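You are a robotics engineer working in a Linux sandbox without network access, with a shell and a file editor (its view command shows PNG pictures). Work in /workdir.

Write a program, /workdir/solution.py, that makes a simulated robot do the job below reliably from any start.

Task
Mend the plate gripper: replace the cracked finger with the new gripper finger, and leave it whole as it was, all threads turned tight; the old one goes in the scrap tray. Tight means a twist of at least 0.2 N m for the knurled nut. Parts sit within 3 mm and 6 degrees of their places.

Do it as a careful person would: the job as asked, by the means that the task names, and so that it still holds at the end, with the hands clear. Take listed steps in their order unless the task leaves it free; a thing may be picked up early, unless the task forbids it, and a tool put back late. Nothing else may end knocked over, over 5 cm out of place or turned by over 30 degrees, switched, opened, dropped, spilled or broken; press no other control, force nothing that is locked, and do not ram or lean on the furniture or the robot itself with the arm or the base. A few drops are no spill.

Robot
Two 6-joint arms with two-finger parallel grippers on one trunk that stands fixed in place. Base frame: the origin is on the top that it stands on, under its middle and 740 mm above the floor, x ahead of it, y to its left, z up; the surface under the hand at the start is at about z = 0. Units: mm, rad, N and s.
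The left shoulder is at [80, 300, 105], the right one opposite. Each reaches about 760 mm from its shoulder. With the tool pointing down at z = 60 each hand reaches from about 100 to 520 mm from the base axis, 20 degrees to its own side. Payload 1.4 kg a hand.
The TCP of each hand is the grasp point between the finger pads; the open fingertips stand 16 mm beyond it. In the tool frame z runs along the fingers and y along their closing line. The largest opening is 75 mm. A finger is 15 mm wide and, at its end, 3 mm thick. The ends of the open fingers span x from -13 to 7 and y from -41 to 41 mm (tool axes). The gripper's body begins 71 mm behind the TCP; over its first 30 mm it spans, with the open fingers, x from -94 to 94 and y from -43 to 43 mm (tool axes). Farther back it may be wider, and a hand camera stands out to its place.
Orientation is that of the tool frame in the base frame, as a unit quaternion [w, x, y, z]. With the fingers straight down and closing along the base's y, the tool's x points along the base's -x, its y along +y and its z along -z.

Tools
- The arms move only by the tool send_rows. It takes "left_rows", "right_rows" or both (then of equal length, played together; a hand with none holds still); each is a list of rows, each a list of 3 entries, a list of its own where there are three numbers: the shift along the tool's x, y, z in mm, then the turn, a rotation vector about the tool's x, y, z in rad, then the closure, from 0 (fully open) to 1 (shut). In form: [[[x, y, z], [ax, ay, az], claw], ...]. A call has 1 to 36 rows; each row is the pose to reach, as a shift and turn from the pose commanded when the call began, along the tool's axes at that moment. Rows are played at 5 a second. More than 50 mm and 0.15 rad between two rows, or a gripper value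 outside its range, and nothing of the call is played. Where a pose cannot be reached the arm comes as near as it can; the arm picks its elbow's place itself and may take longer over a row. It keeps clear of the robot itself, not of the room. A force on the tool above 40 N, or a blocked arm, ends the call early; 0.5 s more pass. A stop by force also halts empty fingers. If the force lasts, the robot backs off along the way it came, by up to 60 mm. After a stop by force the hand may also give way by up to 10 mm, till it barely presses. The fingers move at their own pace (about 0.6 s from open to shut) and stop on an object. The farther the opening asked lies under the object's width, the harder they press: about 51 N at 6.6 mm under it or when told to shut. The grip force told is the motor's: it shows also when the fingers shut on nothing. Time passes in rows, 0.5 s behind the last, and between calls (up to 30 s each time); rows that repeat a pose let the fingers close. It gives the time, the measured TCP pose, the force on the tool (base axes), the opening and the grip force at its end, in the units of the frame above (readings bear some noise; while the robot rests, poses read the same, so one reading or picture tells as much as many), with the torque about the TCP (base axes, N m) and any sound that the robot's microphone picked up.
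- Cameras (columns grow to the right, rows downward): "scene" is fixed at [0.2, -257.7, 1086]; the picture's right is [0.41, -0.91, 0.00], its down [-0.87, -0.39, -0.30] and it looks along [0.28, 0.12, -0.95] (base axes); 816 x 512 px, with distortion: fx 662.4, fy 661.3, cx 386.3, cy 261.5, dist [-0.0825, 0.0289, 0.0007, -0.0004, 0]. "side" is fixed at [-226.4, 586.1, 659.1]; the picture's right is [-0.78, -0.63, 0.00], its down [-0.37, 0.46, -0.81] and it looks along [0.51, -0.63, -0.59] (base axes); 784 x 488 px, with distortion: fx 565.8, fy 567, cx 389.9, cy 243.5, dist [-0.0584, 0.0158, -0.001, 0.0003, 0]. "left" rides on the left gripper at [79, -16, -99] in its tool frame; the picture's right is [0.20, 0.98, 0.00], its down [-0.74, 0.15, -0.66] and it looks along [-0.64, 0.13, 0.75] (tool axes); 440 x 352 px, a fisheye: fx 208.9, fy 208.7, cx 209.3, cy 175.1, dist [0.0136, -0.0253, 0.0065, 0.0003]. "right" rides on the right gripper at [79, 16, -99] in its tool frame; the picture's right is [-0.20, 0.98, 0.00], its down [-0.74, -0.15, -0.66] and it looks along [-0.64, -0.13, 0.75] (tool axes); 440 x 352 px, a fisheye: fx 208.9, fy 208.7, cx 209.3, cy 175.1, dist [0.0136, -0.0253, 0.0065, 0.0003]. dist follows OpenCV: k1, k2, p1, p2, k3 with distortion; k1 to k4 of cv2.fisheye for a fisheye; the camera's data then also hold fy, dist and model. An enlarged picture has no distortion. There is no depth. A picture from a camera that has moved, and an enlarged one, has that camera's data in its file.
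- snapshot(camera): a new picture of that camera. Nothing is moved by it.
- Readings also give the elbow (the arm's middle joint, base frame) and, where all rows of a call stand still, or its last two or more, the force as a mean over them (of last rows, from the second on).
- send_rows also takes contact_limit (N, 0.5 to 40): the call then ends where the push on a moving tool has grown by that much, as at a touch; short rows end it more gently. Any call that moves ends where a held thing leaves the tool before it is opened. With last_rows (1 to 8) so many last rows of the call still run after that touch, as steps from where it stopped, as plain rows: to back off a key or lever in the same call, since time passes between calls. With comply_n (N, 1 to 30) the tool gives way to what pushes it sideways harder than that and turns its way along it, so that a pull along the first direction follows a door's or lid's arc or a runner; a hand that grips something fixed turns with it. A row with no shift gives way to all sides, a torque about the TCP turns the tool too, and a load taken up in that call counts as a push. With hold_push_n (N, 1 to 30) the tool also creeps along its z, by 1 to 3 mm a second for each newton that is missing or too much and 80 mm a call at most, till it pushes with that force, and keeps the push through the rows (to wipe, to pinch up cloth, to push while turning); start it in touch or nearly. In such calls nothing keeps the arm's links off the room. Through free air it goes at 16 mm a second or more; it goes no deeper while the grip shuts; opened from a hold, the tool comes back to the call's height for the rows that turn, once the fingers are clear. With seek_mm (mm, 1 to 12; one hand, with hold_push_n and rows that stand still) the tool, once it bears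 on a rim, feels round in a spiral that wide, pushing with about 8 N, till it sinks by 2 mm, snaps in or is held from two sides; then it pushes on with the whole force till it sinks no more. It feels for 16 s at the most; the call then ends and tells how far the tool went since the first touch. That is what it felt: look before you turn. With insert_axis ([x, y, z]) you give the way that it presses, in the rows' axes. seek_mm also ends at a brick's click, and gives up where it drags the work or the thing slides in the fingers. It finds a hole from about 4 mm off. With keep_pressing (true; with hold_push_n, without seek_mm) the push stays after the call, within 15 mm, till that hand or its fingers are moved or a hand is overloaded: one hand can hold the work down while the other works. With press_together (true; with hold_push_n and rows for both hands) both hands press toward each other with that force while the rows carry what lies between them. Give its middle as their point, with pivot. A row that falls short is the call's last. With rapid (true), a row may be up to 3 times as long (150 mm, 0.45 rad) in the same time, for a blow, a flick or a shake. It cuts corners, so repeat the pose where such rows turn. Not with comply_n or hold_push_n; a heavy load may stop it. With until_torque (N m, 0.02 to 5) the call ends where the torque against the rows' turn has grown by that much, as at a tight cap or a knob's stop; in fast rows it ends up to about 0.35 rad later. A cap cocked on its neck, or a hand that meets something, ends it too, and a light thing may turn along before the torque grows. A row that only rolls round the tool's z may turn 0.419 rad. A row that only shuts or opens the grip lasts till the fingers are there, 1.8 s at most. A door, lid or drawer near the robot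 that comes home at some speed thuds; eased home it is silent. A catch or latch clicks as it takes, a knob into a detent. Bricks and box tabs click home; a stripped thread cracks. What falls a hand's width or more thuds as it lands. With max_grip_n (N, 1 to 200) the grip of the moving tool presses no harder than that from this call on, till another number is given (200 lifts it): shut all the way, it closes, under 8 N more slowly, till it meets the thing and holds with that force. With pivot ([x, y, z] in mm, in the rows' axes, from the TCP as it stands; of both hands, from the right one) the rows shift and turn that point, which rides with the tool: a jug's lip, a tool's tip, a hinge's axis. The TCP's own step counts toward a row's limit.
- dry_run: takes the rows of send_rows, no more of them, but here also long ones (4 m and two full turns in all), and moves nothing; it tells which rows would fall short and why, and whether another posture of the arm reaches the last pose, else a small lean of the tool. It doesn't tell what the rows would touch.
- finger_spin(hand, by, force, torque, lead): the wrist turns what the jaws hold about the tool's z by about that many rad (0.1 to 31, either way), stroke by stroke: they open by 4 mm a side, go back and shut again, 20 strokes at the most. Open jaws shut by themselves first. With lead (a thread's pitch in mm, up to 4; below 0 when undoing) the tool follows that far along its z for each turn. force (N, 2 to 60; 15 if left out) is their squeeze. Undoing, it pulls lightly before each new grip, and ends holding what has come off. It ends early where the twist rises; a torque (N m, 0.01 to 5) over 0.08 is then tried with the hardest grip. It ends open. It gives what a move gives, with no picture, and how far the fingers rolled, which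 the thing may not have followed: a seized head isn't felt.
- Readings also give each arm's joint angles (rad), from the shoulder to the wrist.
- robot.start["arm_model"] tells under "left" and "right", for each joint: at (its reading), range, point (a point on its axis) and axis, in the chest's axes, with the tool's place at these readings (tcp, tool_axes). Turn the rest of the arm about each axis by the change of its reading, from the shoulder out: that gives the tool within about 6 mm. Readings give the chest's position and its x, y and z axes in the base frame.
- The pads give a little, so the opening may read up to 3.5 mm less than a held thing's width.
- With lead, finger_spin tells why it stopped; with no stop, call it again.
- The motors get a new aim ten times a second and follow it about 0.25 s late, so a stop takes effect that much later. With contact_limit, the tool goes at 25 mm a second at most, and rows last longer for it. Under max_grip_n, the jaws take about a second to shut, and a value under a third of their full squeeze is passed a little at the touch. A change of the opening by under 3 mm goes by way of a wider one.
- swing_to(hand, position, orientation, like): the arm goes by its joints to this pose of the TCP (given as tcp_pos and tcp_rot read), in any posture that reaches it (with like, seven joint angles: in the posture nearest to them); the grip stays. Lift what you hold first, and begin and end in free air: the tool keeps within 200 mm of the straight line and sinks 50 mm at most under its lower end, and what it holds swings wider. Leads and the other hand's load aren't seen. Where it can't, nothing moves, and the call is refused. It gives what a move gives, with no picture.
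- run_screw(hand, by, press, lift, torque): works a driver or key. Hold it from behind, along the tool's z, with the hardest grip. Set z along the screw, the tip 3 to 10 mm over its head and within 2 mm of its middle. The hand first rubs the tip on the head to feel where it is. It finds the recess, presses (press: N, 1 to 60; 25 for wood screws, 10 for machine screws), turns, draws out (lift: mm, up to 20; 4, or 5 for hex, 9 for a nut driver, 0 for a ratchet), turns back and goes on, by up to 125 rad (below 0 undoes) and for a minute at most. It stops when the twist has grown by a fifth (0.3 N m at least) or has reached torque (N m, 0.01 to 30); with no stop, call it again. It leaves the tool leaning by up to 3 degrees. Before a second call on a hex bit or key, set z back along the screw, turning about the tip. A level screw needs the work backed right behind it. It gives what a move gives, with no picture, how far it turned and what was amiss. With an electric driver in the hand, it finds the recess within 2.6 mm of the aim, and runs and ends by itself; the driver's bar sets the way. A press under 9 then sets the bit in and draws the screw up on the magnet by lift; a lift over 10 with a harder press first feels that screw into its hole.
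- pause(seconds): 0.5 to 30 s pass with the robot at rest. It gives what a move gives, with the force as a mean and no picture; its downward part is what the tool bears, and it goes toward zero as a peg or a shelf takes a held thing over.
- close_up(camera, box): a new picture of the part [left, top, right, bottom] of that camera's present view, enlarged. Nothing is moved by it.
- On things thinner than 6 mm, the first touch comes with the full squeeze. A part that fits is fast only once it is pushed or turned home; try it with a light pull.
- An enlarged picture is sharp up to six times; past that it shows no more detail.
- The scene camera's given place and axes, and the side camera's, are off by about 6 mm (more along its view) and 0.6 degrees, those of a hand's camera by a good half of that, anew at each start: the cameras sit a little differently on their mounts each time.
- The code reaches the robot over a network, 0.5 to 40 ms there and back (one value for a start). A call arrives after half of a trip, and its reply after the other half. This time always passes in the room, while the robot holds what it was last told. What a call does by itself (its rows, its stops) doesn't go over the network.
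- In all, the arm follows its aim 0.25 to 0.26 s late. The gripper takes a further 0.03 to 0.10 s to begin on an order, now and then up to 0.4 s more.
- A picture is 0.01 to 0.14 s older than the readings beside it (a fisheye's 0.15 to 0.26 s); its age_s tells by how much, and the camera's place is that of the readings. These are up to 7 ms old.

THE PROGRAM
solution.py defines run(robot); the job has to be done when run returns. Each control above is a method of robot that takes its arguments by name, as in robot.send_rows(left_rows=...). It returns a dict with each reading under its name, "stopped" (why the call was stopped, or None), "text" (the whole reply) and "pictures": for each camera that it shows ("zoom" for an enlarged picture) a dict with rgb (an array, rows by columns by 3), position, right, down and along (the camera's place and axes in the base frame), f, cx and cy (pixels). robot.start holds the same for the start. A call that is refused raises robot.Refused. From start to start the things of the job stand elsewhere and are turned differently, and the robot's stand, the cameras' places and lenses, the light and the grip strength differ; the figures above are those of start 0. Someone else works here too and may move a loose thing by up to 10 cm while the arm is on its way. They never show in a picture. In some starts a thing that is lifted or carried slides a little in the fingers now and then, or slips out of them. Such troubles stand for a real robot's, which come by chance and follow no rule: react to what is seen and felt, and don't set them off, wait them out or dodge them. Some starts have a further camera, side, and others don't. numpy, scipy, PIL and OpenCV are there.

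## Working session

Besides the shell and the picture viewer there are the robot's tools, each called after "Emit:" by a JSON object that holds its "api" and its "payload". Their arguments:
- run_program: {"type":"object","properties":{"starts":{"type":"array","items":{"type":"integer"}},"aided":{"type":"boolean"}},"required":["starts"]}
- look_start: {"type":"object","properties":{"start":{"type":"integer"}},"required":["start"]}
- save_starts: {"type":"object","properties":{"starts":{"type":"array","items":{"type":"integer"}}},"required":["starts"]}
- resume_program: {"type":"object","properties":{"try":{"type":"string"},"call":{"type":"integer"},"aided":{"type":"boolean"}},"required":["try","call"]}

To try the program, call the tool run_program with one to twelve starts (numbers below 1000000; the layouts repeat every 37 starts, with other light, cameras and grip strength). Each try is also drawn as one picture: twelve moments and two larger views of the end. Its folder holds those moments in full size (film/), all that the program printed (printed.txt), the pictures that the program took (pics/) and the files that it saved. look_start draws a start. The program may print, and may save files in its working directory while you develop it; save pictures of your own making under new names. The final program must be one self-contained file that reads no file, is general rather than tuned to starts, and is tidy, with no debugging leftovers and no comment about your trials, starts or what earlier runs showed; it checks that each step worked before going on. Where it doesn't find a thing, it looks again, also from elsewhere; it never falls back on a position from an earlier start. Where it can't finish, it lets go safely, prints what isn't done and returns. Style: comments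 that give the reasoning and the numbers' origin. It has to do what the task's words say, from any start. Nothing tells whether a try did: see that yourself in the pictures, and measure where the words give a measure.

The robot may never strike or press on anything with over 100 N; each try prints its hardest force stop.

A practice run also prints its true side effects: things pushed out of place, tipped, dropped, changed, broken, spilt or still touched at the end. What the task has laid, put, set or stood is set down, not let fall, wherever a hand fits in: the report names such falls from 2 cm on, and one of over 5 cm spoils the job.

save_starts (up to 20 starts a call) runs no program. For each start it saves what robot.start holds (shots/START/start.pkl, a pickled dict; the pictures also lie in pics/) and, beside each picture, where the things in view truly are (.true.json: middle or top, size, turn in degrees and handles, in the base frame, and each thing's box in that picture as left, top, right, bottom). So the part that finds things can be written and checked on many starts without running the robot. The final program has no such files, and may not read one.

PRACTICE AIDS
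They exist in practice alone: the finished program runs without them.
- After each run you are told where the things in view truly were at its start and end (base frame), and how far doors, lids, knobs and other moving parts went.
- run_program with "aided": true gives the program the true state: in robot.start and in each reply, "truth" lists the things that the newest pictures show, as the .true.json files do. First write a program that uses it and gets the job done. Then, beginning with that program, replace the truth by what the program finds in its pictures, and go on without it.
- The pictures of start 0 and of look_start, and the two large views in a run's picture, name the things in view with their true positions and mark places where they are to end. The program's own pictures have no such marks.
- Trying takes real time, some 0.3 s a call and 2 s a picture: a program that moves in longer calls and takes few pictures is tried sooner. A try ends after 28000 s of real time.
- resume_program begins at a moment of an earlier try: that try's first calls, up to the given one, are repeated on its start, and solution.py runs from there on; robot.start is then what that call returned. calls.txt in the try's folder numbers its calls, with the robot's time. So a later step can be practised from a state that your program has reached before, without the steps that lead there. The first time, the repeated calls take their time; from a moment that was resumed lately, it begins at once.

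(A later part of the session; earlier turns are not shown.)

```bash
cd /workdir && wc -c src/*.py && cat src/a_geom.py src/c_models.py
```

```text
 2678 src/a_geom.py
14974 src/b_vision.py
 6975 src/c_models.py
11570 src/d_arm.py
21912 src/e_eyes.py
11327 src/f_plan.py
10464 src/g_hands.py
 6620 src/h_nut.py
 5695 src/i_job.py
92215 total
from contextlib import suppress
from functools import partial
from itertools import islice

import cv2
import numpy as np
from scipy.optimize import least_squares, linprog
from scipy.spatial import ConvexHull
from scipy.spatial.transform import Rotation

inv = np.linalg.inv
norm = np.linalg.norm


class Trouble(Exception):
    """A step that could not be done; the text says which."""


class Lost(Exception):
    """The things given are not where they were thought to be; with none, the whole bench needs a look."""


# ---------------------------------------------------------------- geometry
# A pose is a 4 x 4 matrix; lengths are in mm and angles in rad.

def turn(vector):
    return Rotation.from_rotvec(vector).as_matrix()


def pose(position=(0, 0, 0), rotation=np.eye(3)):
    T = np.eye(4)
    T[:3, :3], T[:3, 3] = rotation, position
    return T


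def flat(x, y, z, yaw=0.0):
    """The pose of a thing that lies level."""
    return pose((x, y, z), turn([0, 0, yaw]))


def nudge(step):
    """The pose of a shift and a rotation vector, given as six numbers."""
    return pose(step[:3], turn(step[3:]))


def twist(T):
    """The inverse of nudge."""
    return np.r_[T[:3, 3], Rotation.from_matrix(T[:3, :3]).as_rotvec()]


def gap(A, B):
    """Shift and turn from pose A to pose B, in base axes."""
    return twist(pose(B[:3, 3] - A[:3, 3], B[:3, :3] @ A[:3, :3].T))


def moved(T, step):
    """The inverse of gap."""
    return pose(T[:3, 3] + step[:3], turn(step[3:]) @ T[:3, :3])


def adjoint(T):
    """Turns a small motion in a pose's own axes into one in the outer axes, about their origin."""
    A = np.kron(np.eye(2), T[:3, :3])
    A[:3, 3:] = np.cross(T[:3, 3], T[:3, :3].T).T
    return A


def raised(T, height):
    return pose((0, 0, height)) @ T


def apply(T, points):
    return np.asarray(points, float) @ T[:3, :3].T + T[:3, 3]


def unit(v):
    return v / (norm(v, axis=-1, keepdims=True) + 1e-12)


def wrapped(angle):
    return (angle + np.pi) % (2 * np.pi) - np.pi


def heading(T):
    return np.arctan2(T[1, 0], T[0, 0])


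def roll_of(T):
    """How far a pose is rolled from level about its own x axis."""
    return np.arctan2(T[2, 1], T[2, 2])


def backed(tool, distance):
    return tool @ pose((0, 0, -distance))


def tilt(T):
    """The angle between a pose's z axis and the vertical."""
    return np.arccos(min(1.0, abs(T[2, 2])))


def downward(position, yaw=0.0, pitch=0.0):
    """A tool that points down, with its camera looking towards yaw. With pitch the
    fingertips lean that way too, about the line along which the jaws close."""
    return pose(position, turn([0, 0, yaw]) @ turn([0, np.pi - pitch, 0]))


# ---------------------------------------------------------------- the things
# Sizes were measured by fitting these solids to pictures taken from all round; they hold to
# about 0.2 mm. Colours (top, side) are rough: only the way in which they change at an edge counts.

TABLE = (120, 142, 165)
STEEL = ((205, 198, 182), (140, 134, 120))
PLATE = ((140, 135, 120), (105, 100, 90))
RED = ((205, 62, 52), (140, 35, 28))
BLACK = ((30, 29, 27), (26, 25, 23))
KNOB = ((62, 60, 56), (38, 36, 34))
CASTING = ((68, 65, 60), (48, 46, 42))
RAIL = ((170, 165, 155), (80, 76, 70))
WHITE = ((248, 243, 230), (150, 146, 135))
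YELLOW = ((225, 165, 30), (200, 145, 25))
BLUE = ((60, 115, 195), (35, 80, 160))
BROWN = ((165, 100, 68), (115, 65, 42))
PAPER = (235, 225, 200)
GRIPPER = ((42, 41, 40), (42, 41, 40))
DARK_LEVEL = 40  # added before ratios are taken, so that grain in dark parts doesn't count

SPAN = 116.0  # between the two studs
PIN = -22.0   # the locating pin, from its stud
HEAD, TIP = -10.0, -135.0  # of a finger, likewise
FINGER_SEAT, CLAMP_SEAT, NUT_SEAT = 36.6, 47.3, 57.0  # heights of the parts' undersides
FINGER_THICK, CLAMP_THICK, NUT_HEIGHT = 10.7, 9.7, 17.4
STUD_TOP, PIN_TOP = 70.0, 56.0
TRAY_FLOOR, REST_TOP = 4.0, 17.0
NUT_GRIP = 18.5


def prism(outline, z0, z1):
    return np.array([[x, y, z] for z in (z0, z1) for x, y in outline], float)


def box(x0, x1, y0, y1, z0, z1):
    return prism([(x0, y0), (x1, y0), (x1, y1), (x0, y1)], z0, z1)


def lathe(x, y, *rings, sides=16):
    """A round solid about (x, y), from (radius, height) pairs."""
    return np.array([[x + r * np.cos(a), y + r * np.sin(a), z] for r, z in rings
                     for a in np.arange(sides) * 2 * np.pi / sides])


def hole(x, radius, z, colour):
    """A hole is drawn as a dark spot."""
    return lathe(x, 0, (radius, z - 0.02), (radius, z + 0.02)), (colour, colour)


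def rounded(x0, x1, y0, y1, z0, z1, r):
    """A box whose upright and upper edges are rounded."""
    centres = [(x1 - r, y1 - r), (x0 + r, y1 - r), (x0 + r, y0 + r), (x1 - r, y0 + r)]
    rings = [(r, z0)] + [(r * np.cos(e), z1 - r + r * np.sin(e)) for e in np.arange(4) * np.pi / 6]
    return np.array([[x + out * np.cos(a), y + out * np.sin(a), z] for out, z in rings
                     for k, (x, y) in enumerate(centres) for a in (2 * k + np.arange(3)) * np.pi / 4])


# Each loose part has its origin in its underside, on the stud's axis, and x away from the finger's tip.

def finger_solids(body, pad):
    return [(prism([(11.4, -12.2), (11.4, 12.2), (-30, 12.2), (-40.2, 7.05), (-32.7, -11.95)], 0, FINGER_THICK), body),
            (prism([(-32.7, -11.95), (-40.2, 7.05), (-135, 7.05), (-135, -1.95), (-120, -8.9)], 0, FINGER_THICK), body),
            (box(-132, -98.1, 7.05, 10.9, 1.8, 9.4), pad)] + [
        hole(x, 3.6, z, (45, 38, 34)) for x in (0, PIN) for z in (0, FINGER_THICK)]


def clamp_solids():
    return [(box(-32.7, 10.7, -12.6, 12.6, 0, CLAMP_THICK), RED),
            hole(0, 3.8, CLAMP_THICK, (70, 18, 15)), hole(PIN, 3.8, CLAMP_THICK, (70, 18, 15))]


def nut_solids():
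    return [(lathe(0, 0, (12.9, 4.3), (12.9, 16.6), (12.2, NUT_HEIGHT), sides=24), KNOB),
            (lathe(0, 0, (8, 0), (8, 4.3)), KNOB), hole(0, 3.2, NUT_HEIGHT, (18, 17, 16))]


def lifted(solids, height):
    return [(corners + [0, 0, height], colours) for corners, colours in solids]


def unit_solids():
    """The plate gripper without its nuts and what comes off. Its origin is on the table, under the stud of the
    side to be mended; x points to the motor and y to the other stud."""
    def across(x0, x1, y, z0, z1):
        return box(x0, x1, y, SPAN - y, z0, z1)

    both = [(box(-33.7, 13.3, -13.65, 13.65, 27.5, FINGER_SEAT), BLACK),
            (lathe(-93.1, -21.95, (4, 6.8), (4, 7)), WHITE)]
    sound = lifted(finger_solids(WHITE, BLUE), FINGER_SEAT) + lifted(clamp_solids(), CLAMP_SEAT)
    pins = [(lathe(x, 0, (3, FINGER_SEAT), (3, top - 1.3), (1.8, top), sides=12), STEEL)
            for x, top in ((0, STUD_TOP), (PIN, PIN_TOP))]
    return both + pins + [(corners * [1, -1, 1] + [0, SPAN, 0], colours) for corners, colours in both + sound] + [
        (across(-123, 153.6, -31.8, 0, 6.8), PLATE), (across(-116.2, -103.95, -27.1, 6.8, 35.2), WHITE),
        (across(-23.2, 30.6, -20.95, 6.8, 19.1), CASTING), (across(-20.2, -13.1, -18.3, 19.1, 26), RAIL),
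        (across(-0.05, 6.95, -18.3, 19.1, 26), RAIL), (rounded(30.8, 112.8, 14, SPAN - 14, 8.8, 62, 5.1), YELLOW),
        (across(141.2, 150.3, 8.8, 6.8, 74.9), (PLATE[0], (80, 76, 68)))]


def rest_solids():
    return [(box(-75, 75, -30, 30, 0, 4.8), STEEL)] + [
        (box(x - 4, x + 4, -30, 30, 4.8, REST_TOP), STEEL) for x in (-47.5, 47.5)]


def tray_solids():
    """Its walls lean outward by 3 mm, and its corners are cut."""
    def ring(inset, z):
        corner = np.array([[95, 49], [89, 55]]) - inset * np.array([[1, 0.4], [0.4, 1]])
        return prism(np.vstack([corner, corner[::-1] * [-1, 1], -corner, corner[::-1] * [1, -1]]), z, z)[:8]

    rings = np.array([ring(0, 30), ring(3, 30), ring(3, 0), ring(6, 0)])
    return [(prism(rings[3, :, :2], 0, TRAY_FLOOR), RED)] + [(rings[:, [k - 1, k]].reshape(-1, 3), RED) for k in range(8)]


def leaflet_solids():
    """An A3 board that leans back on a stand; x points away from the reader."""
    board = [[x, y, z] for x, z in ((-94, 2), (-91, 0), (50, 267), (53, 265)) for y in (-210, 210)]
    stand = [[x, y, z] for x, z in ((-88, 0), (96, 0), (30, 215)) for y in (-150, 150)]
    return [(np.array(board, float), (PAPER, PAPER)), (np.array(stand, float), (TABLE, TABLE))]


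def robot_solids():
    """The robot's post, the plates that its arms stand on, and the room round their bases that the
    arms themselves keep out of; in the base frame."""
    return [(lathe(0, 0, (42, 0), (42, 30)), PLATE), (lathe(0, 0, (25, 30), (25, 300)), GRIPPER)] + [
        solid for y in (-300, 300) for solid in ((box(25, 97, y - 100, y + 100, 0, 12), PLATE),
                                                 (lathe(60, y, (68, 0), (68, 220)), GRIPPER))]


def jaw_solids(opening):
    """The robot's own two jaws, in tool axes."""
    kink = [[7.85, -0.3, -13.4], [7.85, 6.85, -13.4], [-16.9, 0, -1], [-16.9, 4.85, -1]]
    tip = [[7.55, 0, 13.8], [7.55, 2.2, 13.8], [-3.5, 0, 14.25], [-3.5, 1.6, 14.25]]
    root = [[7.45, 1.75, -55], [7.45, 24.45, -55], [14.85, 1.75, -67], [14.85, 19.6, -67]]
    back = [[-65.5, y, z] for y in (3.1, 17.6) for z in (-57, -67)]
    return [((np.array(corners) + [0, opening / 2, 0]) * [1, side, 1], GRIPPER)
            for side in (1, -1) for corners in (tip + kink, kink + root + back)]


PALM = [(box(-75, 20, -50, 50, -100, -69), GRIPPER)]


def body_solids(eye):
    """The gripper's body as the task gives it, and its camera, at eye, on a stalk."""
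    camera = np.vstack([box(-17, 17, -17, 17, -17, 17) + eye, [[0, 0, -190]]])
    return [(box(-94, 22, -50, 50, -190, -71), GRIPPER), (camera, GRIPPER)]
```

```bash
cd /workdir && cat src/d_arm.py src/f_plan.py
```

```text
# ---------------------------------------------------------------- an arm

# How far each joint stays behind its aim on account of friction, going up and going down (rad).
# These are means over long free moves; each arm refines them as it goes.
FRICTION = np.array([[0.006, 0.020, 0.013, 0.014, 0.016, 0.014],
                     [-0.006, -0.021, -0.021, -0.014, -0.015, -0.013]])
JOINTS = [0, 1, 3, 4, 5, 6]  # the third of the seven readings is no joint on this arm
LEVER = np.array([1, 1, 1, 150, 150, 150])  # weighs a turn as the shift that it makes 150 mm away
ROW = np.array([42, 0.135])  # a row may be 50 mm and 0.15 rad long
PAD_GIVE = 3.5  # the opening may read so much less than what is held


class Arm:
    """Moves one hand to true poses, although its joints rub and its readings are off.

    Friction: every joint is aimed beyond its goal by as much as it stays behind.
    Readings: the true pose is that of the joints plus an offset each, on a base that is
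    shifted a little. A Kalman filter learns these twelve numbers from the hand's camera.
    """

    def __init__(self, robot, side):
        self.robot, self.side = robot, side
        model, chest = robot.start["arm_model"][side], np.array(robot.start["chest position"])
        self.zero = np.array(model["at"])[JOINTS]
        self.points = np.array(model["point"])[JOINTS] + chest
        self.axes = unit(np.array(model["axis"])[JOINTS])
        self.zero_tool = pose(model["tcp"] + chest, Rotation.from_matrix(np.array(model["tool_axes"]).T).as_matrix())
        self.base = self.points[0] * [1, 1, 0]
        # Room at the stops for the friction's lead; the elbow is straight at 0.24 and is kept bent.
        self.low, self.high = np.array(model["range"])[JOINTS].T + [[0.035], [-0.035]]
        self.low[2] = 0.55
        self.friction = FRICTION.copy()
        self.error = np.zeros(12)
        self.doubt = np.diag(np.r_[[0.04] * 6, 12, 12, 2, 0.005, 0.005, 0.015] ** 2)
        self.claw, self.load, self.calibrated = 0.0, None, False
        self.read(robot.start)
        self.aim = None  # the joint angles of the commanded pose
        self.lens = View(robot.start["pictures"][side])
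        self.eye = inv(self.read_tool) @ self.lens.pose  # the camera's pose in tool axes
        self.body = Shape(body_solids(self.eye[:3, 3]), 12).points
        self.jaw = Shape(jaw_solids(0)[:2], 5).points

    # -- kinematics

    def links(self, q):
        """The tool's pose at joint angles q, with a point on each joint's axis and the axes."""
        T, points, axes = np.eye(4), [], []
        for point, axis, angle in zip(self.points, self.axes, q - self.zero):
            points.append(apply(T, point))
            axes.append(T[:3, :3] @ axis)
            R = cv2.Rodrigues(axis * angle)[0]
            T = T @ pose(point - R @ point, R)
        return T @ self.zero_tool, np.array(points), np.array(axes)

    def jacobian(self, q):
        T, points, axes = self.links(q)
        return np.c_[np.cross(axes, T[:3, 3] - points), axes].T

    def tool(self, q=None):
        """The true pose of the tool, at the present readings or at q."""
        return nudge(self.error[6:]) @ self.links((self.q if q is None else q) + self.error[:6])[0]

    def camera(self):
        return self.tool() @ self.eye

    def height(self):
        return self.tool()[2, 3]

    def bearing(self, point):
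        return np.arctan2(point[1] - self.base[1], point[0] - self.base[0])

    def distance(self, point):
        return norm((point - self.base)[:2])

    def solids(self):
        """A rough hull of the arm as it stands, to tell what it hides."""
        T, points, _ = self.links(self.q)
        cube = box(-35, 35, -35, 35, -35, 35)
        return [(np.vstack([a + cube, b + cube]), WHITE) for a, b in zip(points[1:], points[2:])] + [
            (apply(T, corners), colours) for corners, colours in body_solids(self.eye[:3, 3]) + jaw_solids(self.opening)]

    def hull(self, opening):
        """Points on the edges of the hand, in tool axes."""
        jaw = self.jaw + [0, opening / 2, 0]
        return np.vstack([jaw, jaw * [1, -1, 1], self.body])

    def joints(self, T, near=None, lean=False):
        """Readings at which the tool truly has pose T, or None where there are none.
        With lean, the tool may tilt by up to half a radian where the reach needs it."""
        if near is None:  # the first joint sets the bearing, and the last one takes it out of the yaw
            bearing = self.bearing(T[:3, 3])
            near = np.r_[bearing, self.zero[1:5], wrapped(bearing - heading(T) + np.pi)]
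        goal = inv(nudge(self.error[6:])) @ T
        weight = np.array([1, 1, 1, 3, 3, 150]) if lean else LEVER
        fit = least_squares(lambda q: weight * gap(goal, self.links(q + self.error[:6])[0]),
                            np.clip(near, self.low + 1e-6, self.high - 1e-6),
                            lambda q: weight[:, None] * self.jacobian(q + self.error[:6]),
                            bounds=(self.low, self.high), xtol=1e-4, ftol=1e-3, max_nfev=30)
        return fit.x if norm(fit.fun) < (1.5 if lean else 0.3) else None

    def between(self, a, b, step):
        """Joint angles from a to b, in steps that move the hand by about that many mm."""
        n = int(norm(LEVER * (self.jacobian((a + b) / 2) @ (b - a))) / step) + 1
        return [a + (b - a) * (i + 1) / n for i in range(n)]

    def read(self, reply):
        """Takes in a reply. The joints read to 0.1 degree only; the tool's pose refines them."""
        side = self.side
        self.read_tool = pose(reply[side + "_tcp_pos"],
                              Rotation.from_quat(np.roll(reply[side + "_tcp_rot"], -1)).as_matrix())
        q = np.array(reply[side + "_joint angles"])[JOINTS]
        weight = 1 / np.array([0.12] * 3 + [0.001] * 3)
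        A = np.vstack([weight[:, None] * self.jacobian(q), np.eye(6) / 0.0006])
        b = np.r_[weight * gap(self.links(q)[0], self.read_tool), np.zeros(6)]
        self.q = q + np.linalg.lstsq(A, b, rcond=None)[0]
        self.opening = reply[side + "_gripper_width"]
        self.torque = np.array(reply[side + "_torque"]) @ self.read_tool[:3, 2]  # about the tool's z

    def learn(self, tool, noise):
        """Takes in a true pose of the tool that was seen, with its covariance (base axes)."""
        # The gears have about 0.2 degree of play, so a part of each offset is new every time.
        self.doubt[:6, :6] += np.eye(6) * 0.003 ** 2
        now = self.tool()
        H = np.c_[self.jacobian(self.q + self.error[:6]), np.eye(6)]
        H[:3, 9:] = np.cross(np.eye(3), now[:3, 3]).T
        gain = self.doubt @ H.T @ inv(H @ self.doubt @ H.T + noise)
        self.error += gain @ gap(now, tool)
        self.doubt -= gain @ H @ self.doubt

    # -- motion

    def anchor(self):
        """Rows count from the commanded pose, which no reading tells: this sets it to the present one."""
        self.aim = np.clip(self.q, self.low, self.high)
        T = self.links(self.aim)[0]
        with suppress(self.robot.Refused):  # close to the robot's body; the stop there has set it nearly so
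            self.read(self.robot.swing_to(hand=self.side, position=T[:3, 3].tolist(),
                                          orientation=np.roll(Rotation.from_matrix(T[:3, :3]).as_quat(), 1).tolist()))

    def send(self, aims, hold=1, **options):
        """Plays a list of joint aims as rows; gives the reason where they were stopped."""
        if self.aim is None:
            self.anchor()
        longest = ROW * (3 if options.get("rapid") else 1)
        poses, last = [], self.aim
        for aim in aims:
            step = gap(self.links(last)[0], self.links(aim)[0])
            n = int(max([norm(step[:3]), norm(step[3:])] / longest)) + 1
            poses += [last + (aim - last) * (i + 1) / n for i in range(n)]
            last = aim
        poses += [last] * hold
        stopped = None
        while poses and not stopped:
            part, poses = poses[:36], poses[36:]
            back = inv(self.links(self.aim)[0])
            steps = [twist(back @ self.links(q)[0]) for q in part]
            rows = [[s[:3].tolist(), s[3:].tolist(), self.claw] for s in steps]
            reply = self.robot.send_rows(**{self.side + "_rows": rows}, **options)
            self.read(reply)
            self.aim = part[-1]
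            stopped = reply["stopped"] or ("out of reach" if "out of reach" in reply["text"] else None)
        if stopped:
            self.anchor()
        if self.load and self.opening < self.held_width - PAD_GIVE:
            thing = self.load
            thing.T, thing.holder, self.load = thing.where(), None, None
            raise Lost(thing)
        return stopped

    def follow(self, path, hold=1, **options):
        """Goes through joint angles, each joint aimed ahead by its friction in the way that it goes."""
        aims, last, self.way = [], self.q, np.zeros(6)
        for q in path:
            moving = np.abs(q - last) > 0.0004
            self.way = np.where(moving, np.sign(q - last), self.way)
            lead = np.select([self.way > 0, self.way < 0], self.friction, self.friction.mean(0))
            if not aims:  # take up the friction first, so that all joints set off together
                aims.append(last + lead)
            aims.append(q + lead)
            last = np.where(moving, q, last)
        return self.send(aims, hold, **options)

    def through(self, poses, lean=False):
        """Joint angles for poses that follow on from the present one."""
        path = [self.q]
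        for T in poses:
            q = self.joints(T, path[-1], lean)
            path.append(self.joints(T, path[-1], True) if q is None else q)
            if path[-1] is None:
                raise Trouble("a place is out of the %s arm's reach" % self.side)
        return path[1:]

    def go(self, goal, speed=60, hold=1):
        """Goes along the straight line to a pose, at that many mm a second."""
        start = self.tool()
        step = gap(start, goal)
        n = int(max(norm(step[:3]) / (speed * 0.2), norm(step[3:]) / 0.11)) + 1
        return self.follow(self.through([moved(start, step * (i + 1) / n) for i in range(n)]), hold)

    def settle(self, goal, tolerance=0.5, tries=4):
        """Brings the tool to rest on a pose nearby, in free air."""
        target = self.through([goal])
        for _ in range(tries):
            off = gap(self.tool(), goal)
            if norm(off[:3]) < tolerance and norm(off[3:]) < 0.015 * tolerance:
                break
            before = self.q
            if self.follow(target):
                break
            for j in np.flatnonzero(self.way):
                row, lag = int(self.way[j] < 0), self.aim[j] - self.q[j]
                if (self.q - before)[j] * self.way[j] > 0.001 or abs(lag) > abs(self.friction[row, j]):
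                    self.friction[row, j] += 0.8 * (lag - self.friction[row, j])
            self.friction = np.clip(self.friction / FRICTION, 0.4, 1.6) * FRICTION

    def rock(self, angle):
        """Rolls the wrist to and fro, and keeps pressing as it does."""
        self.send([self.aim + [0, 0, 0, 0, 0, roll * angle] for roll in (0.5, 1, 1, 0.3, -0.3, -1, -1, -0.5, 0)])

    def relax(self):
        """Stops pushing, so that the hand stays where it is when it lets go."""
        self.send([self.q], 0)

    def grip(self, opening):
        """Sets the jaws, with the arm at rest."""
        self.claw = float(np.clip(1 - opening / 75, 0, 1))
        self.send([], 3)


# ---------------------------------------------------------------- getting about

HOVER = 30  # a hand looks from this far above its work: the jaws' tips then clear a part by 10 mm or more
FLOAT = 10  # a deep grip's tips touch the ground 6 mm before the part does
# What a plan leaves unused of each joint's range, for corrections by the camera (rad).
SPARE_RANGE = np.array([0.05, 0.05, 0.1, 0.02, 0.05, 0.15])


class Planner(Bench):
    """Chooses grips, places and routes that keep the hand clear of everything."""

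    def room(self, points, besides=None):
        """How far some points keep from the things that stand about, up to 50 mm; the table doesn't count."""
        return min(t.shape.room(apply(inv(t.T), points), 50 + t.margin) - t.margin for t in self.standing(besides))

    def clear(self, arm, tool, opening, part):
        """Can the hand be there, on that part, with its joints and its jaws free?"""
        outward = unit((tool[:3, 3] - arm.base)[:2]) @ tool[:2, 2]
        # A quick test first: upright, the tool reaches 450 mm from the arm's base; leaning, 350 mm a rad more.
        if (tool[2, 2] > -0.2 or arm.distance(tool[:3, 3]) > 460 + 400 * outward
                or abs(wrapped(arm.bearing(tool[:3, 3]) - heading(tool) + np.pi)) > 2.2):
            return False
        q, points = arm.joints(tool), apply(tool, arm.hull(opening))
        return (q is not None and (np.minimum(q - arm.low, arm.high - q) > SPARE_RANGE).all()
                and min(points[:, 2].min(), self.room(points, part)) > 1)

    def serves(self, arm, part, grip, T, jaw_room=JAW_ROOM):
        """Can that arm hold the part so at pose T, lift it straight off, and get away from the tall things?"""
        opening = part.width(grip) + jaw_room
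        # The jaws' tips may touch what the part lies on, and a hand may have seen it a little below the table.
        least = 2.5 - min(apply(T, part.shape.corners)[:, 2].min(), 0)
        return (all(self.clear(arm, raised(T @ grip, height), opening, part) for height in (least, self.lift_off(T)))
                and self.room(apply(raised(T @ grip, 100), arm.hull(opening)), part) > jaw_room)

    def on_table(self, part):
        return not part.holder and self.room(apply(part.T, part.shape.points), part) > 10 and part.centre()[2] < 16

    def lift_off(self, T):
        """How far a part at pose T has to rise to be free of the stud or the ground."""
        return STUD_TOP + 5 - T[2, 3] if self.on_stud(T) else 15

    def free_places(self, part, near):
        """Poses on the bare table, with 35 mm all round for the jaws. Those near a point come first, unless
        they are within 250 mm of an arm's base or of the post, or over 390 mm out: a hand is cramped there."""
        reach = np.min([norm(TABLE_GRID - arm.base, axis=1) for arm in self.arms], axis=0)
        cramped = np.max([0 * reach, 250 - reach, 250 - norm(TABLE_GRID, axis=1), reach - 390], axis=0)
        for point in TABLE_GRID[np.argsort(norm((TABLE_GRID - near)[:, :2], axis=1) + 10 * cramped)]:
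            if self.room(point[None] + [0, 0, 3], part) > 45:
                for yaw in np.array([0, 1, -1, 2, -2, 3, -3, 4, -4, 5, -5, 6]) * np.pi / 6:
                    T = flat(*point, heading(part.where()) + yaw) @ part.stance()
                    if self.room(apply(T, part.shape.points), part) > 35:
                        yield T

    def options(self, part):
        """All ways of holding a part: the best grips first, each with the nearer arm first."""
        arms = sorted(self.arms, key=lambda arm: arm.distance(self.unit.T[:3, 3]))
        return [(arm, grip) for group in part.grips() for arm in arms for grip in group]

    def plan(self, part, goals, float_by):
        """An arm, a grip and the pose to take the part to: a goal, or else a place on the table from
        which another grip or the other arm gets it there. The jaws may let go float_by above a goal."""
        def reaching(options, T, height=0, jaw_room=JAW_ROOM):
            return (option for option in options if self.serves(option[0], part, option[1], raised(T, height), jaw_room))

        if not goals:
            raise Trouble("there is no room for the %s" % part.name)
        options, givers = self.options(part), []
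        for jaw_room in (JAW_ROOM, TIGHT_ROOM):
            for giver in [(part.holder, inv(part.T))] if part.holder else reaching(options, part.T, 0, jaw_room):
                givers.append(giver)
                for goal in goals:
                    if any(reaching([giver], goal, float_by)):
                        return giver + (goal, True)
            if givers:
                break
        else:
            raise Trouble("no hand gets at the %s" % part.name)
        takers = [option for option in options if any(any(reaching([option], goal, float_by)) for goal in goals[:12])]
        between = (part.centre() + apply(goals[0], part.shape.middle)) / 2
        for place in islice(self.free_places(part, between), 1500) if takers else ():
            giver = next(reaching(givers[:12], place, FLOAT), None)
            if giver and any(reaching(takers[:12], place)):
                return giver + (place, False)
        raise Trouble("no way was found to carry the %s" % part.name)

    def route(self, arm, goal, need=14):
        """Joint angles of the lowest free way to a pose: up, across and down, and where something tall is in
        the way, round it at a fixed distance from the arm's base. Friction lets a fast hand stray by some
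        8 mm, for which it needs room; twice as much if the arm has not seen the unit yet."""
        points = arm.hull(arm.opening)
        if arm.load:
            points = np.vstack([points, apply(arm.load.T, arm.load.shape.points[::3])])
        need = min(need * (2 - arm.calibrated), self.room(apply(raised(arm.tool(), 190 - arm.height()), points)) - 3)

        def drawn_in(T, radius):
            return pose(unit((T[:3, 3] - arm.base) * [1, 1, 0]) * (radius - arm.distance(T[:3, 3]))) @ T

        def free(q):
            placed = apply(arm.tool(q), points)
            return min(placed[:, 2].min(), self.room(placed)) > need

        start, last = arm.tool(), arm.joints(goal)
        last = arm.joints(goal, lean=True) if last is None else last
        for radius in (None, 220, 320) if last is not None else ():
            for height in np.arange(min(start[2, 3], goal[2, 3]), 190, 10):
                ends = [raised(T, max(height - T[2, 3], 0)) for T in (start, goal)]
                poses = [ends[0]] + [drawn_in(T, radius) for T in ends if radius] + [ends[1]]
                corners = [arm.joints(T, arm.q if k < len(poses) / 2 else last, True) for k, T in enumerate(poses)]
                if all(q is not None and free(q) for q in corners) and all(
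                        free(q) for a, b in zip(corners, corners[1:]) for q in arm.between(a, b, 20)):
                    return corners + [last]
        return None

    def travel(self, arm, goal):
        corners, step = self.route(arm, goal), 24 if arm.load else 36
        if corners is None:  # a narrow way is taken slowly
            corners, step = self.route(arm, goal, 3), 12
        if corners is None:
            raise Trouble("the %s hand has no free way" % arm.side)
        # The arm follows 0.25 s late: it is given a row more at each corner, so as not to cut it.
        if arm.follow([q for a, b in zip([arm.q] + corners, corners) for q in arm.between(a, b, step) + [b]]):
            raise Lost()

    def park(self, arm, bearings=(1.4, 1.0, 0.6, 0.3, 0)):
        """Swings an arm out to its own side as far as it can, where it hides little and leaves the other one room."""
        for bearing in np.sign(arm.base[1]) * np.array(bearings):
            goal = flat(*arm.base, bearing) @ downward((220, 0, 130))
            if norm(gap(arm.tool(), goal)[:3]) < 30:
                return
            if self.route(arm, goal):
                return self.travel(arm, goal)

    def use(self, arm):
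        """Makes way for an arm. The first time, it finds out how its camera and its joints are off."""
        for other in self.arms:
            if other is not arm:
                self.park(other)
        bearing = arm.bearing(self.unit.T[:3, 3])
        reach = np.clip(arm.distance(self.unit.T[:3, 3]) - 30, 220, 330)
        eye_known = arm.calibrated
        for aside, back in ((0, 0), (0.25, 30), (-0.25, 30), (0, 70)):
            if arm.calibrated:
                return
            eye_known = eye_known or self.calibrate_eye(arm)
            self.travel(arm, flat(*arm.base, bearing + aside) @ downward((reach - back, 0, 135), -2 * aside))
            arm.calibrated = eye_known and self.look(arm)
        if not arm.calibrated:
            raise Trouble("the %s hand's camera doesn't find the plate gripper" % arm.side)

    def survey(self):
        """Finds everything with the scene camera, the arms first drawn in and then swung aside."""
        for arm in self.arms:
            arm.go(flat(*arm.base, arm.bearing(arm.tool()[:3, 3])) @ downward((220, 0, 135)), 150)
        self.find_unit()
        self.find_leaflet()
        for arm in self.arms:
            self.park(arm)
        if self.unit.T is None and not self.find_unit():
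            raise Trouble("the plate gripper was not found")
        for part in (self.nut, self.other_nut, self.clamp, self.old):
            part.T = self.seat(part)
        if self.leaflet.T is None:
            self.find_leaflet()
        for find, thing in ((self.find_tray, self.tray), (self.find_spare, self.new)):
            self.look_for(thing, find)
        self.first_scene = self.picture("scene")
        for part in self.parts:
            part.first_place = part.centre()

    def look_for(self, thing, find):
        """Tries to find a thing, and again with the arms elsewhere, as they may hide it or shade it."""
        for bearings in ((), (2.0, 0.6), (0.3, 1.0)):
            for arm in self.arms:
                self.park(arm, bearings)
            if find():
                return
        raise Trouble("the %s was not found" % thing.name)

    def review(self):
        """With the arms out of the way, finds the missing things again, and whatever else has moved."""
        last = {thing: thing.T for thing in self.things}
        for part in self.parts:
            if part in self.missing:
                part.T = self.rested(part, part.T)
        for arm in self.arms:
            if arm.height() < 110:
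                arm.go(raised(arm.tool(), 30), 40)
            self.park(arm)
        finders = {self.leaflet: self.find_leaflet, self.tray: self.find_tray, self.rest: self.find_rest}
        finders.update({part: partial(self.find_part, part, last[part]) for part in self.parts})
        for thing in filter(finders.get, self.standing()):
            if thing in self.missing:
                self.look_for(thing, finders[thing])
                self.missing.remove(thing)
            elif not self.on_stud(thing.T):
                fit = self.confirm(thing, [self.rested(thing, thing.T), thing.T])
                if fit:
                    thing.T = self.overhead @ fit.T
                else:  # it may just be hidden; a hand looks again before it touches it
                    finders[thing]()
        self.missing.clear()
```

```bash
cd /workdir && cat src/e_eyes.py
```

```text
# ---------------------------------------------------------------- looking

def spots(view, camera, colour, size):
    """The pixels round which a patch of that colour, about size mm wide, is likeliest.
    Light and glare change how far a colour lies from the table's, but hardly in which direction."""
    uv = view.pixels(apply(inv(camera), TABLE_GRID))
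    columns, rows = uv[view.shows(uv)].astype(int).T
    way = tone(colour, 0.75) - tone(TABLE, 0.75)  # brightness counts less than hue
    seen = (tone(view.rgb, 0.75) - tone(np.median(view.rgb[rows, columns], axis=0), 0.75)) / norm(way)
    along = seen @ unit(way)
    like = np.maximum(np.minimum(along, 1) - norm(seen - along[..., None] * unit(way), axis=-1), 0)
    return peaks(like, size * view.f / camera[2, 3])


def peaks(picture, size):
    soft = cv2.GaussianBlur(picture, (0, 0), max(0.8, size / 3), borderType=cv2.BORDER_CONSTANT)
    width = 2 * int(max(size / 2, 4)) + 1
    rows, columns = np.nonzero((soft >= cv2.dilate(soft, np.ones((width, width)))) & (soft > 0.03))
    return np.c_[columns, rows][np.argsort(-soft[rows, columns])]


def on_level(view, camera, uv, height):
    """Where the ray of a pixel meets a level plane; camera is the camera's true pose."""
    ray = camera[:3, :3] @ view.rays(uv)[0]
    return camera[:3, 3] + ray * (height - camera[2, 3]) / min(ray[2], -1e-3)


# The part of the table that the arms can work on.
TABLE_GRID = np.array([[x, y, 0] for x in range(80, 561, 20) for y in range(-480, 481, 20)], float)
CHANGE = 0.08   # in log colour; the scene's grain makes less than that
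JAW_ROOM = 18   # 9 mm a side allow for the arm's errors away from the plate gripper
TIGHT_ROOM = 8  # will do for a part that the hand's camera has just measured


class Thing:
    """A shape with its pose in the base frame, or in the tool's while a hand holds it.
    margin is the room to leave for what is not known of its place."""

    def __init__(self, name, solids, spacing, margin=0.0, glossy=False):
        self.name, self.solids, self.shape, self.margin = name, solids, Shape(solids, spacing, glossy), margin
        self.T, self.holder = None, None

    def where(self):
        return self.T if self.holder is None else self.holder.tool() @ self.T

    def centre(self):
        return apply(self.where(), self.shape.middle)


class Part(Thing):
    """A thing that belongs at pose seat on the plate gripper. It can lie on the table with any of the rolls
    about its x axis, the right way up first. It is held at one of the points holds, with the TCP at one of the
    heights above that, and with one of the yaws; the best of each come first."""

    def __init__(self, name, solids, colour, seat, rolls, holds, heights, yaws):
        super().__init__(name, solids, 2.0, glossy=True)
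        self.colour, self.seat, self.holds, self.heights, self.yaws = colour, seat, holds, heights, yaws
        self.stances = [self.lying(roll) for roll in rolls]
        self.misses = 0       # how often in a row a hand has failed to pick it up
        self.unscrewed = 0.0  # of a nut: how far above its seat it is, by the count of its turns

    def lying(self, roll):
        """Its pose with that roll, on the ground, about the origin."""
        rolled = apply(nudge([0, 0, 0, roll, 0, 0]), self.shape.corners)
        return nudge(np.r_[-(rolled.max(0) + rolled.min(0))[:2] / 2, -rolled[:, 2].min(), roll, 0, 0])

    def stance(self):
        """The stance nearest to its present pose."""
        return max(self.stances, key=lambda stance: stance[2, :3] @ self.where()[2, :3])

    def grips(self):
        """The tool's poses on it, in groups that are equally good; after a miss another hold comes first.
        A leaning tool reaches farther out and nearer to the arm's base. A part that lies aslant may be
        taken upright all the same, and rolls straight in the jaws."""
        square, actual = roll_of(self.stance()), roll_of(self.where())
        aslant = abs(wrapped(actual - square))
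        rolls = [square] if aslant < 0.1 else [actual] if aslant < 0.35 else [square, actual]
        return [[nudge([*hold, -roll, 0, 0]) @ downward((0, 0, height), yaw, lean) for yaw in yaws]
                for hold in np.roll(self.holds, -self.misses, 0) for yaws in self.yaws
                for lean in (0, 0.25, -0.25, 0.5, -0.5) for height in self.heights for roll in rolls]

    def width(self, grip):
        """What the jaws, which are 15 mm wide, hold at that grip."""
        points = apply(inv(grip), self.shape.points)
        return np.ptp(points[np.abs(points[:, 0]) < 7.5, 1])


class Bench:
    """What is known of the things on the table, and the ways of finding out more."""

    def __init__(self, robot):
        self.robot = robot
        self.arms = [Arm(robot, "right"), Arm(robot, "left")]
        self.unit = Thing("plate gripper", unit_solids(), 3.0)
        self.rest = Thing("spares rest", rest_solids(), 3.0, 1)
        self.tray = Thing("scrap tray", tray_solids(), 4.0, 2)
        self.leaflet = Thing("leaflet", leaflet_solids(), 12.0, 15)
        self.fixtures = Thing("robot", robot_solids(), 50.0, 10)
        self.fixtures.T = np.eye(4)
        # The jaws' tips are 14 mm beyond the TCP: they stay 4.5 mm above the nut's underside and 2 mm
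        # above the clamp's. A finger is best held at its centre of mass, and deep in the jaws where there
        # is room below it.
        quarter, ends = np.pi / 2, (0, np.pi)
        self.nut, self.other_nut = [
            Part(name, nut_solids(), KNOB[0], flat(0, y, NUT_SEAT), (0, quarter, np.pi), [(0, 0, 9)], [NUT_GRIP - 9],
                 [np.arange(12) * np.pi / 6]) for name, y in (("knurled nut", 0), ("other knurled nut", SPAN))]
        self.clamp = Part("clamp", clamp_solids(), RED[0], flat(0, 0, CLAMP_SEAT), (0, quarter),
                          [(PIN / 2, 0, CLAMP_THICK / 2)], [11.3], [ends, (quarter, -quarter)])
        holds = [(x, y, FINGER_THICK / 2) for x, y in ((-57.5, -2), (-70, -2), (-48, -2), (-88, -1.5), (HEAD, 0))]
        self.old, self.new = [
            Part(name, finger_solids(body, pad), body[0], flat(0, 0, FINGER_SEAT), (0, quarter, -quarter, np.pi),
                 holds, [3, 10.8], [ends])
            for name, body, pad in (("cracked finger", STEEL, BROWN), ("new finger", WHITE, BLUE))]
        self.parts = [self.nut, self.clamp, self.old, self.new]
        self.things = [self.unit, self.other_nut, self.fixtures, self.leaflet, self.tray, self.rest] + self.parts
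        self.missing = set()  # the things that were not where they were thought to be
        self.scene = View(robot.start["pictures"]["scene"])
        self.overhead = self.scene.pose  # the scene camera's true pose

    def seat(self, part):
        return self.unit.T @ part.seat

    def on_stud(self, T):
        return norm((T - self.unit.T)[:2, 3]) < 5 and FINGER_SEAT - 5 < T[2, 3] < STUD_TOP + 5

    def seated(self, part, height=0.0):
        """Is it on its stud and its pin, and down to that height? The nut is round, so its yaw doesn't count."""
        off = twist(inv(raised(self.seat(part), height)) @ part.where())
        return norm(off[:2]) < 2.5 and off[2] < 2 and (tilt(part.where()) if part is self.nut else norm(off[3:])) < 0.07

    def standing(self, besides=None):
        return [t for t in self.things if t.T is not None and not t.holder and t is not besides]

    def around(self, camera, subject, arm=None):
        """What may hide the subject or lie behind it, in the axes of an arm's camera or the scene's."""
        back = inv(camera)
        others = [(t.shape, back @ t.where()) for t in self.things
                  if t.T is not None and t not in (subject, self.fixtures)]
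        if arm:
            return others + [(Shape(jaw_solids(arm.opening) + PALM, 500), inv(arm.eye))]
        return others + [(Shape(a.solids(), 500), back) for a in self.arms]

    def picture(self, camera):
        return View(self.robot.snapshot(camera=camera)["pictures"][camera])

    def enlarged(self, points, arm=None, grain=0.67):
        """An enlarged picture of some points, given in the axes of an arm's camera or the scene's, with
        pixels grain mm wide. Finer ones would only show what the solids leave out, such as the nut's knurls."""
        lens = arm.lens if arm else self.scene
        size, uv = np.array(lens.rgb.shape[1::-1]), lens.pixels(points)
        low = np.clip(uv.min(0) - 20, 0, size - 70)
        box = np.r_[low, np.clip(uv.max(0) + 20, low + 70, size)].astype(int).tolist()
        picture = self.robot.close_up(camera=arm.side if arm else "scene", box=box)["pictures"]["zoom"]
        return View(picture, points[:, 2].mean() / grain)

    # -- with the scene camera

    def hunt(self, thing, shape, point, stances, reach):
        """The best fit of a shape within reach mm of a point, at any yaw. A stance is its pose about that point."""
        back = inv(self.overhead)
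        radius = norm(apply(stances[0], shape.corners)[:, :2], axis=1).max()
        view = self.enlarged(apply(back, point + lathe(0, 0, (radius + reach / 2, 0))))
        n = int(np.pi * radius * view.f / (4.5 * norm(apply(back, point)))) + 1  # its ends are within 4.5 px of a guess
        guesses = [back @ flat(*point, 2 * np.pi * k / n) @ stance for stance in stances for k in range(n)]
        # The camera's given place is off by about 8 mm and 0.01 rad until the plate gripper has been seen.
        spread = [20, 20, 8, 0.01, 0.01, 0.2] if thing is self.unit else [20, 20, 2, 0.01, 0.01, 0.2]
        return best_fit(view, shape, guesses, back @ pose(point), reach, spread,
                        self.around(self.overhead, thing), self.overhead[2, :3])

    def search(self, thing, colour, size, mark, reach, shape=None):
        """Finds a thing that stands on the table by a patch of colour, size mm wide, at its point mark."""
        view = self.picture("scene")
        parts = [part.shape for part in self.parts]  # they may lie on it
        others = [other for other in self.around(self.overhead, thing) if other[0] not in parts]
        best, tried = None, 0
        for uv in spots(view, self.overhead, colour, size):
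            point = on_level(view, self.overhead, uv, mark[2])
            hidden = np.isfinite(cast(others, view.rays(uv), self.overhead[2, :3])[0][0])
            if hidden or norm((TABLE_GRID - point)[:, :2], axis=1).min() > 150:
                continue
            fit, tried = self.hunt(thing, shape or thing.shape, point, [pose(-np.array(mark))], reach), tried + 1
            if fit and fit.share > 0.5 and fit.count > 50 and (best is None or fit.share > best.share):
                best = fit
            if tried == 10 or best and best.share > 0.6:
                break
        if best:
            thing.T = self.rested(thing, self.overhead @ best.T)
            if thing is self.unit:
                self.overhead = thing.T @ inv(best.T)
        return best is not None

    def find_unit(self):
        whole = self.unit.solids + [(apply(part.seat, corners), colours) for part in (
            self.old, self.clamp, self.nut, self.other_nut) for corners, colours in part.solids]
        return self.search(self.unit, YELLOW[0], 80, (72, SPAN / 2, 62), 30, Shape(whole, 10))

    def find_leaflet(self):
        return self.search(self.leaflet, PAPER, 250, (-20, 0, 135), 150)

    def find_tray(self):
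        return self.search(self.tray, RED[0], 110, (0, 0, 15), 40)

    def find_rest(self):
        return self.search(self.rest, WHITE[0], 60, (0, 0, 5), 45)

    def find_spare(self):
        if self.find_rest():
            fit = self.hunt(self.new, self.new.shape, self.rest.T[:3, 3] + [0, 0, REST_TOP],
                            self.new.stances[:1], 10)
            if fit and fit.share > 0.4:
                self.new.T = self.overhead @ fit.T
                return True
        return False

    def rested(self, part, T, may_roll=True):
        """Where a part comes to lie that is let down at pose T: its middle sinks as low as it can."""
        if part not in self.parts:
            return flat(*T[:2, 3], 0, heading(T))
        if self.on_stud(T) and T[2, 2] > 0.9:
            return T
        middle, points = apply(T, part.shape.middle), apply(T, part.shape.points)
        aside, level = points[:, :2] - middle[:2], turn([0, 0, heading(T)])
        # Seen from far above, and 2 mm within its outline, lest it is hung on something that it lies next to.
        above = pose((*middle[:2], 1e4))
        rays = unit(np.c_[aside - 2 * unit(aside), np.full(len(points), -1e4)])
        under = [(t.shape, inv(above) @ t.T) for t in self.standing(part) if t is not self.fixtures]
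        ground = np.maximum(1e4 + cast(under, rays, np.array([0, 0, 1]))[0] * rays[:, 2], 0)
        rise, along, across = linprog([1, 0, 0], -np.c_[np.ones(len(points)), aside @ level[:2, :2]], points[:, 2] - ground,
                                      bounds=[(None, None), (-0.6, 0.6), (-0.6 * may_roll, 0.6 * may_roll)]).x
        return pose(middle + [0, 0, rise], turn(level @ np.arctan([across, -along, 0]))) @ pose(-middle) @ T

    def tumbled(self, part, T):
        """The ways in which a part may lie along the line of pose T, also leaning on something."""
        x, y, _ = apply(T, part.shape.middle)
        return [self.rested(part, flat(x, y, 0, heading(T) + yaw) @ part.lying(roll_of(stance) + lean), lean == 0)
                for yaw in (0, np.pi) for stance in part.stances for lean in (0, 0.5, -0.5)]

    def confirm(self, thing, guesses, slant=0.02):
        """The best fit of a thing in the scene's picture, within 12 mm of one of some poses."""
        back = inv(self.overhead)
        frame = back @ flat(*apply(guesses[0], thing.shape.middle), heading(guesses[0]))
        view = self.enlarged(np.vstack([apply(back @ T, thing.shape.corners) for T in guesses]))
        fit = best_fit(view, thing.shape, [back @ T for T in guesses], frame, 12, [8, 8, 2, slant, slant / 2, 0.1],
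                       self.around(self.overhead, thing), self.overhead[2, :3], most=10)
        return fit if fit and fit.hued and fit.share > 0.5 and fit.count > len(thing.shape.points) / 12 else None

    def mistaken(self, part, fit, change):
        """Does a fit show something else: a known part, or what has been there from the start?"""
        middle = apply(fit.T, part.shape.middle)
        known = [other.centre() for other in self.standing(part) if other in self.parts] + [self.other_nut.centre()]
        uv = self.scene.pixels(apply(fit.T, np.vstack(part.shape.cores))).astype(np.float32)
        same = np.median(cv2.remap(change, uv[:, :1], uv[:, 1:], cv2.INTER_LINEAR)) < CHANGE
        return (norm(np.cross(apply(inv(self.overhead), known), unit(middle)), axis=1).min() < 7
                or same and norm(apply(self.overhead, middle) - part.first_place) > 60)

    def clues(self, part, near, view, change):
        """Points where the scene has changed or shows a part's colour, the nearest to a point first."""
        size = np.ptp(part.shape.corners[:, 0]) / 2
        uv = np.vstack([peaks(np.minimum(change, 0.5) - CHANGE, size * view.f / self.overhead[2, 3]),
                        spots(view, self.overhead, part.colour, size)])
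        points, origin = [near], self.overhead[:3, 3]
        if len(uv):
            depth = cast(self.around(self.overhead, part), view.rays(uv), self.overhead[2, :3])[0]
            rays = view.rays(uv) @ self.overhead[:3, :3].T
            seen = origin + rays * np.minimum(depth, -origin[2] / rays[:, 2])[:, None]
            for point in sorted(seen[seen[:, 2] < 80], key=lambda point: norm(point - near)):
                if norm((np.array(points) - point)[:, :2], axis=1).min() > size / 2:
                    points.append(point)
        return points[:12]

    def find_part(self, part, last):
        """Finds a part that was last at that pose: it may have fallen or been moved."""
        fits = [self.confirm(part, [self.seat(part)])] if norm((last - self.unit.T)[:2, 3]) < 30 else []
        view = self.picture("scene")
        change = norm(tone(view.rgb, 0) - tone(self.first_scene.rgb, 0), axis=-1)
        for point in self.clues(part, apply(last, part.shape.middle), view, change):
            if any(fit and fit.share > 0.75 for fit in fits):
                break
            level = self.rested(part, flat(*point, heading(last)) @ part.stances[0])
            point = np.r_[point[:2], apply(level, part.shape.middle)[2] - part.shape.middle[2]]
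            fit = self.hunt(part, part.shape, point, part.stances, 10 + np.ptp(part.shape.corners[:, 0]) / 4)
            # How it can lie depends on where it is, which the first, looser round tells better.
            for slant in (0.15, 0.04) if fit and fit.share > 0.3 else ():
                closer = self.confirm(part, self.tumbled(part, self.overhead @ fit.T), slant)
                if closer and not self.mistaken(part, closer, change):
                    fit, closer.doubt = closer, slant
                    fits.append(fit)
        best = max(filter(None, fits), default=None,
                   key=lambda fit: fit.share * np.sqrt(fit.count) * (1 - getattr(fit, "doubt", 0)))
        if best:
            part.T = self.overhead @ best.T
        return best is not None

    # -- with a hand's camera

    def calibrate_eye(self, arm):
        """Finds the hand camera's place on its mount from the outline of the open jaws."""
        given = inv(arm.eye)
        view = self.enlarged(apply(given, [[0, -45, -25], [0, 45, -25], [-30, 0, 0], [30, 0, 20]]), arm, 0.5)
        jaws, palm = Shape(jaw_solids(75), 2), [(Shape(PALM, 500), given)]
        # It is off by about 2 mm across its view and 5 mm along it, which is 4 % of the jaws' distance.
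        guess = slide(Outline(view, jaws, given, palm, -given[:3, 2]), given, 0.08, scales=np.arange(0.85, 1.16, 0.03))
        fit = Fit([view], jaws, guess, given, [2.5, 2.5, 6] + [0.006] * 3, np.eye(4), palm, -given[:3, 2])
        if fit.share > 0.75:  # one jaw alone would give a half
            arm.eye = inv(fit.T)
        return fit.share > 0.75

    def locate(self, arm, close_views):
        """Corrects the arm's pose by the plate gripper, which is screwed down and level."""
        camera = arm.camera()
        prior = inv(camera) @ self.unit.T
        others, up = self.around(camera, self.unit, arm), prior[:3, 2]
        if len(Outline(arm.lens, self.unit.shape, prior, others, up).points) < 200:
            return False
        view = self.picture(arm.side)
        outline = Outline(view, self.unit.shape, prior, others, up)
        # An arm's readings are up to 6 degrees off at first, and under 2 once it has seen the unit.
        searches = [(0.04,)] * arm.calibrated + [(0.16, (-0.08, 0, 0.08), (0.93, 1, 1.07))]
        for search in searches:
            fit = Fit([view] + close_views, self.unit.shape, slide(outline, prior, *search), prior,
                      [20] * 3 + [0.1] * 3, prior, others, up)
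            if fit.share > 0.55:
                tool = self.unit.T @ inv(fit.T) @ inv(arm.eye)
                G = adjoint(pose(-tool[:3, 3]) @ self.unit.T)
                arm.learn(tool, G @ inv(fit.info + np.eye(6) * 1e-3) @ G.T + np.diag([0.1] * 3 + [0.001] * 3) ** 2)
                return True
        return False

    def measure(self, arm, thing, view):
        """Fits a thing to the hand's picture, near where it is thought to lie or to be held."""
        camera = arm.camera()
        T, prior = inv(camera) @ thing.where(), None
        # The picture tells little of a small part's distance, so what is known besides has to fix that.
        if thing.holder:  # it may have slid a little along the pads or pivoted between them
            frame, prior = inv(arm.eye) @ nudge([0, 0, 0, np.pi / 2, 0, 0]), inv(arm.eye) @ thing.held
            spread = [3, 1, 1, 0.03, 0.03, 0.03] if thing is self.nut else [3, 1.5, 1.5, 0.04, 0.04, 0.15]
        elif self.on_stud(thing.T):
            frame, prior, spread = T, T, [0.6, 0.6, 4, 0.03, 0.03, 0.05]
        else:
            frame, spread = inv(camera) @ pose(thing.centre()), [8, 8, 1, 0.02, 0.02, 0.15]
        step = 3 / norm(np.ptp(thing.shape.corners, axis=0) / 2)  # moves its ends by 3 mm
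        turns = [0] if thing is self.nut else range(-4, 5)
        guesses = [frame @ flat(0, 0, 0, k * step) @ inv(frame) @ T for k in turns]
        others, up = self.around(camera, thing, arm), camera[2, :3]
        fit = best_fit(view, thing.shape, guesses, frame, 12, spread, others, up, prior)
        if thing in self.parts and not (fit and fit.share > (0.45 if thing is self.nut else 0.8)):
            # It may have slid or tumbled farther. That is believed where it fits the picture much better.
            free = best_fit(view, thing.shape, guesses, frame, 12, [10] * 3 + [0.2] * 3, others, up)
            if free and free.hued and (not fit or free.share > fit.share + 0.12 and free.count > fit.count):
                fit, thing.held = free, arm.eye @ free.T
        # Half of a finger fits its own mirror image. The nut's knurls and the tray's rim spoil a part of their outlines.
        if not (fit and fit.hued and fit.share > (0.45 if thing in (self.nut, self.tray) else 0.57)):
            return False
        thing.T = (arm.eye if thing.holder else camera) @ fit.T
        return True

    def look(self, arm, thing=None):
        """Sets an arm, and a thing, right by the hand's camera; tells whether that or else the unit was seen."""
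        arm.read(self.robot.pause(seconds=0.5))  # the arm creeps on by up to 2 mm after a move
        if not thing:
            return self.locate(arm, [])
        view = self.enlarged(apply(inv(arm.camera()) @ thing.where(), thing.shape.corners), arm, 0.5 + thing.margin / 3)
        self.locate(arm, [view])
        return self.measure(arm, thing, view)
```

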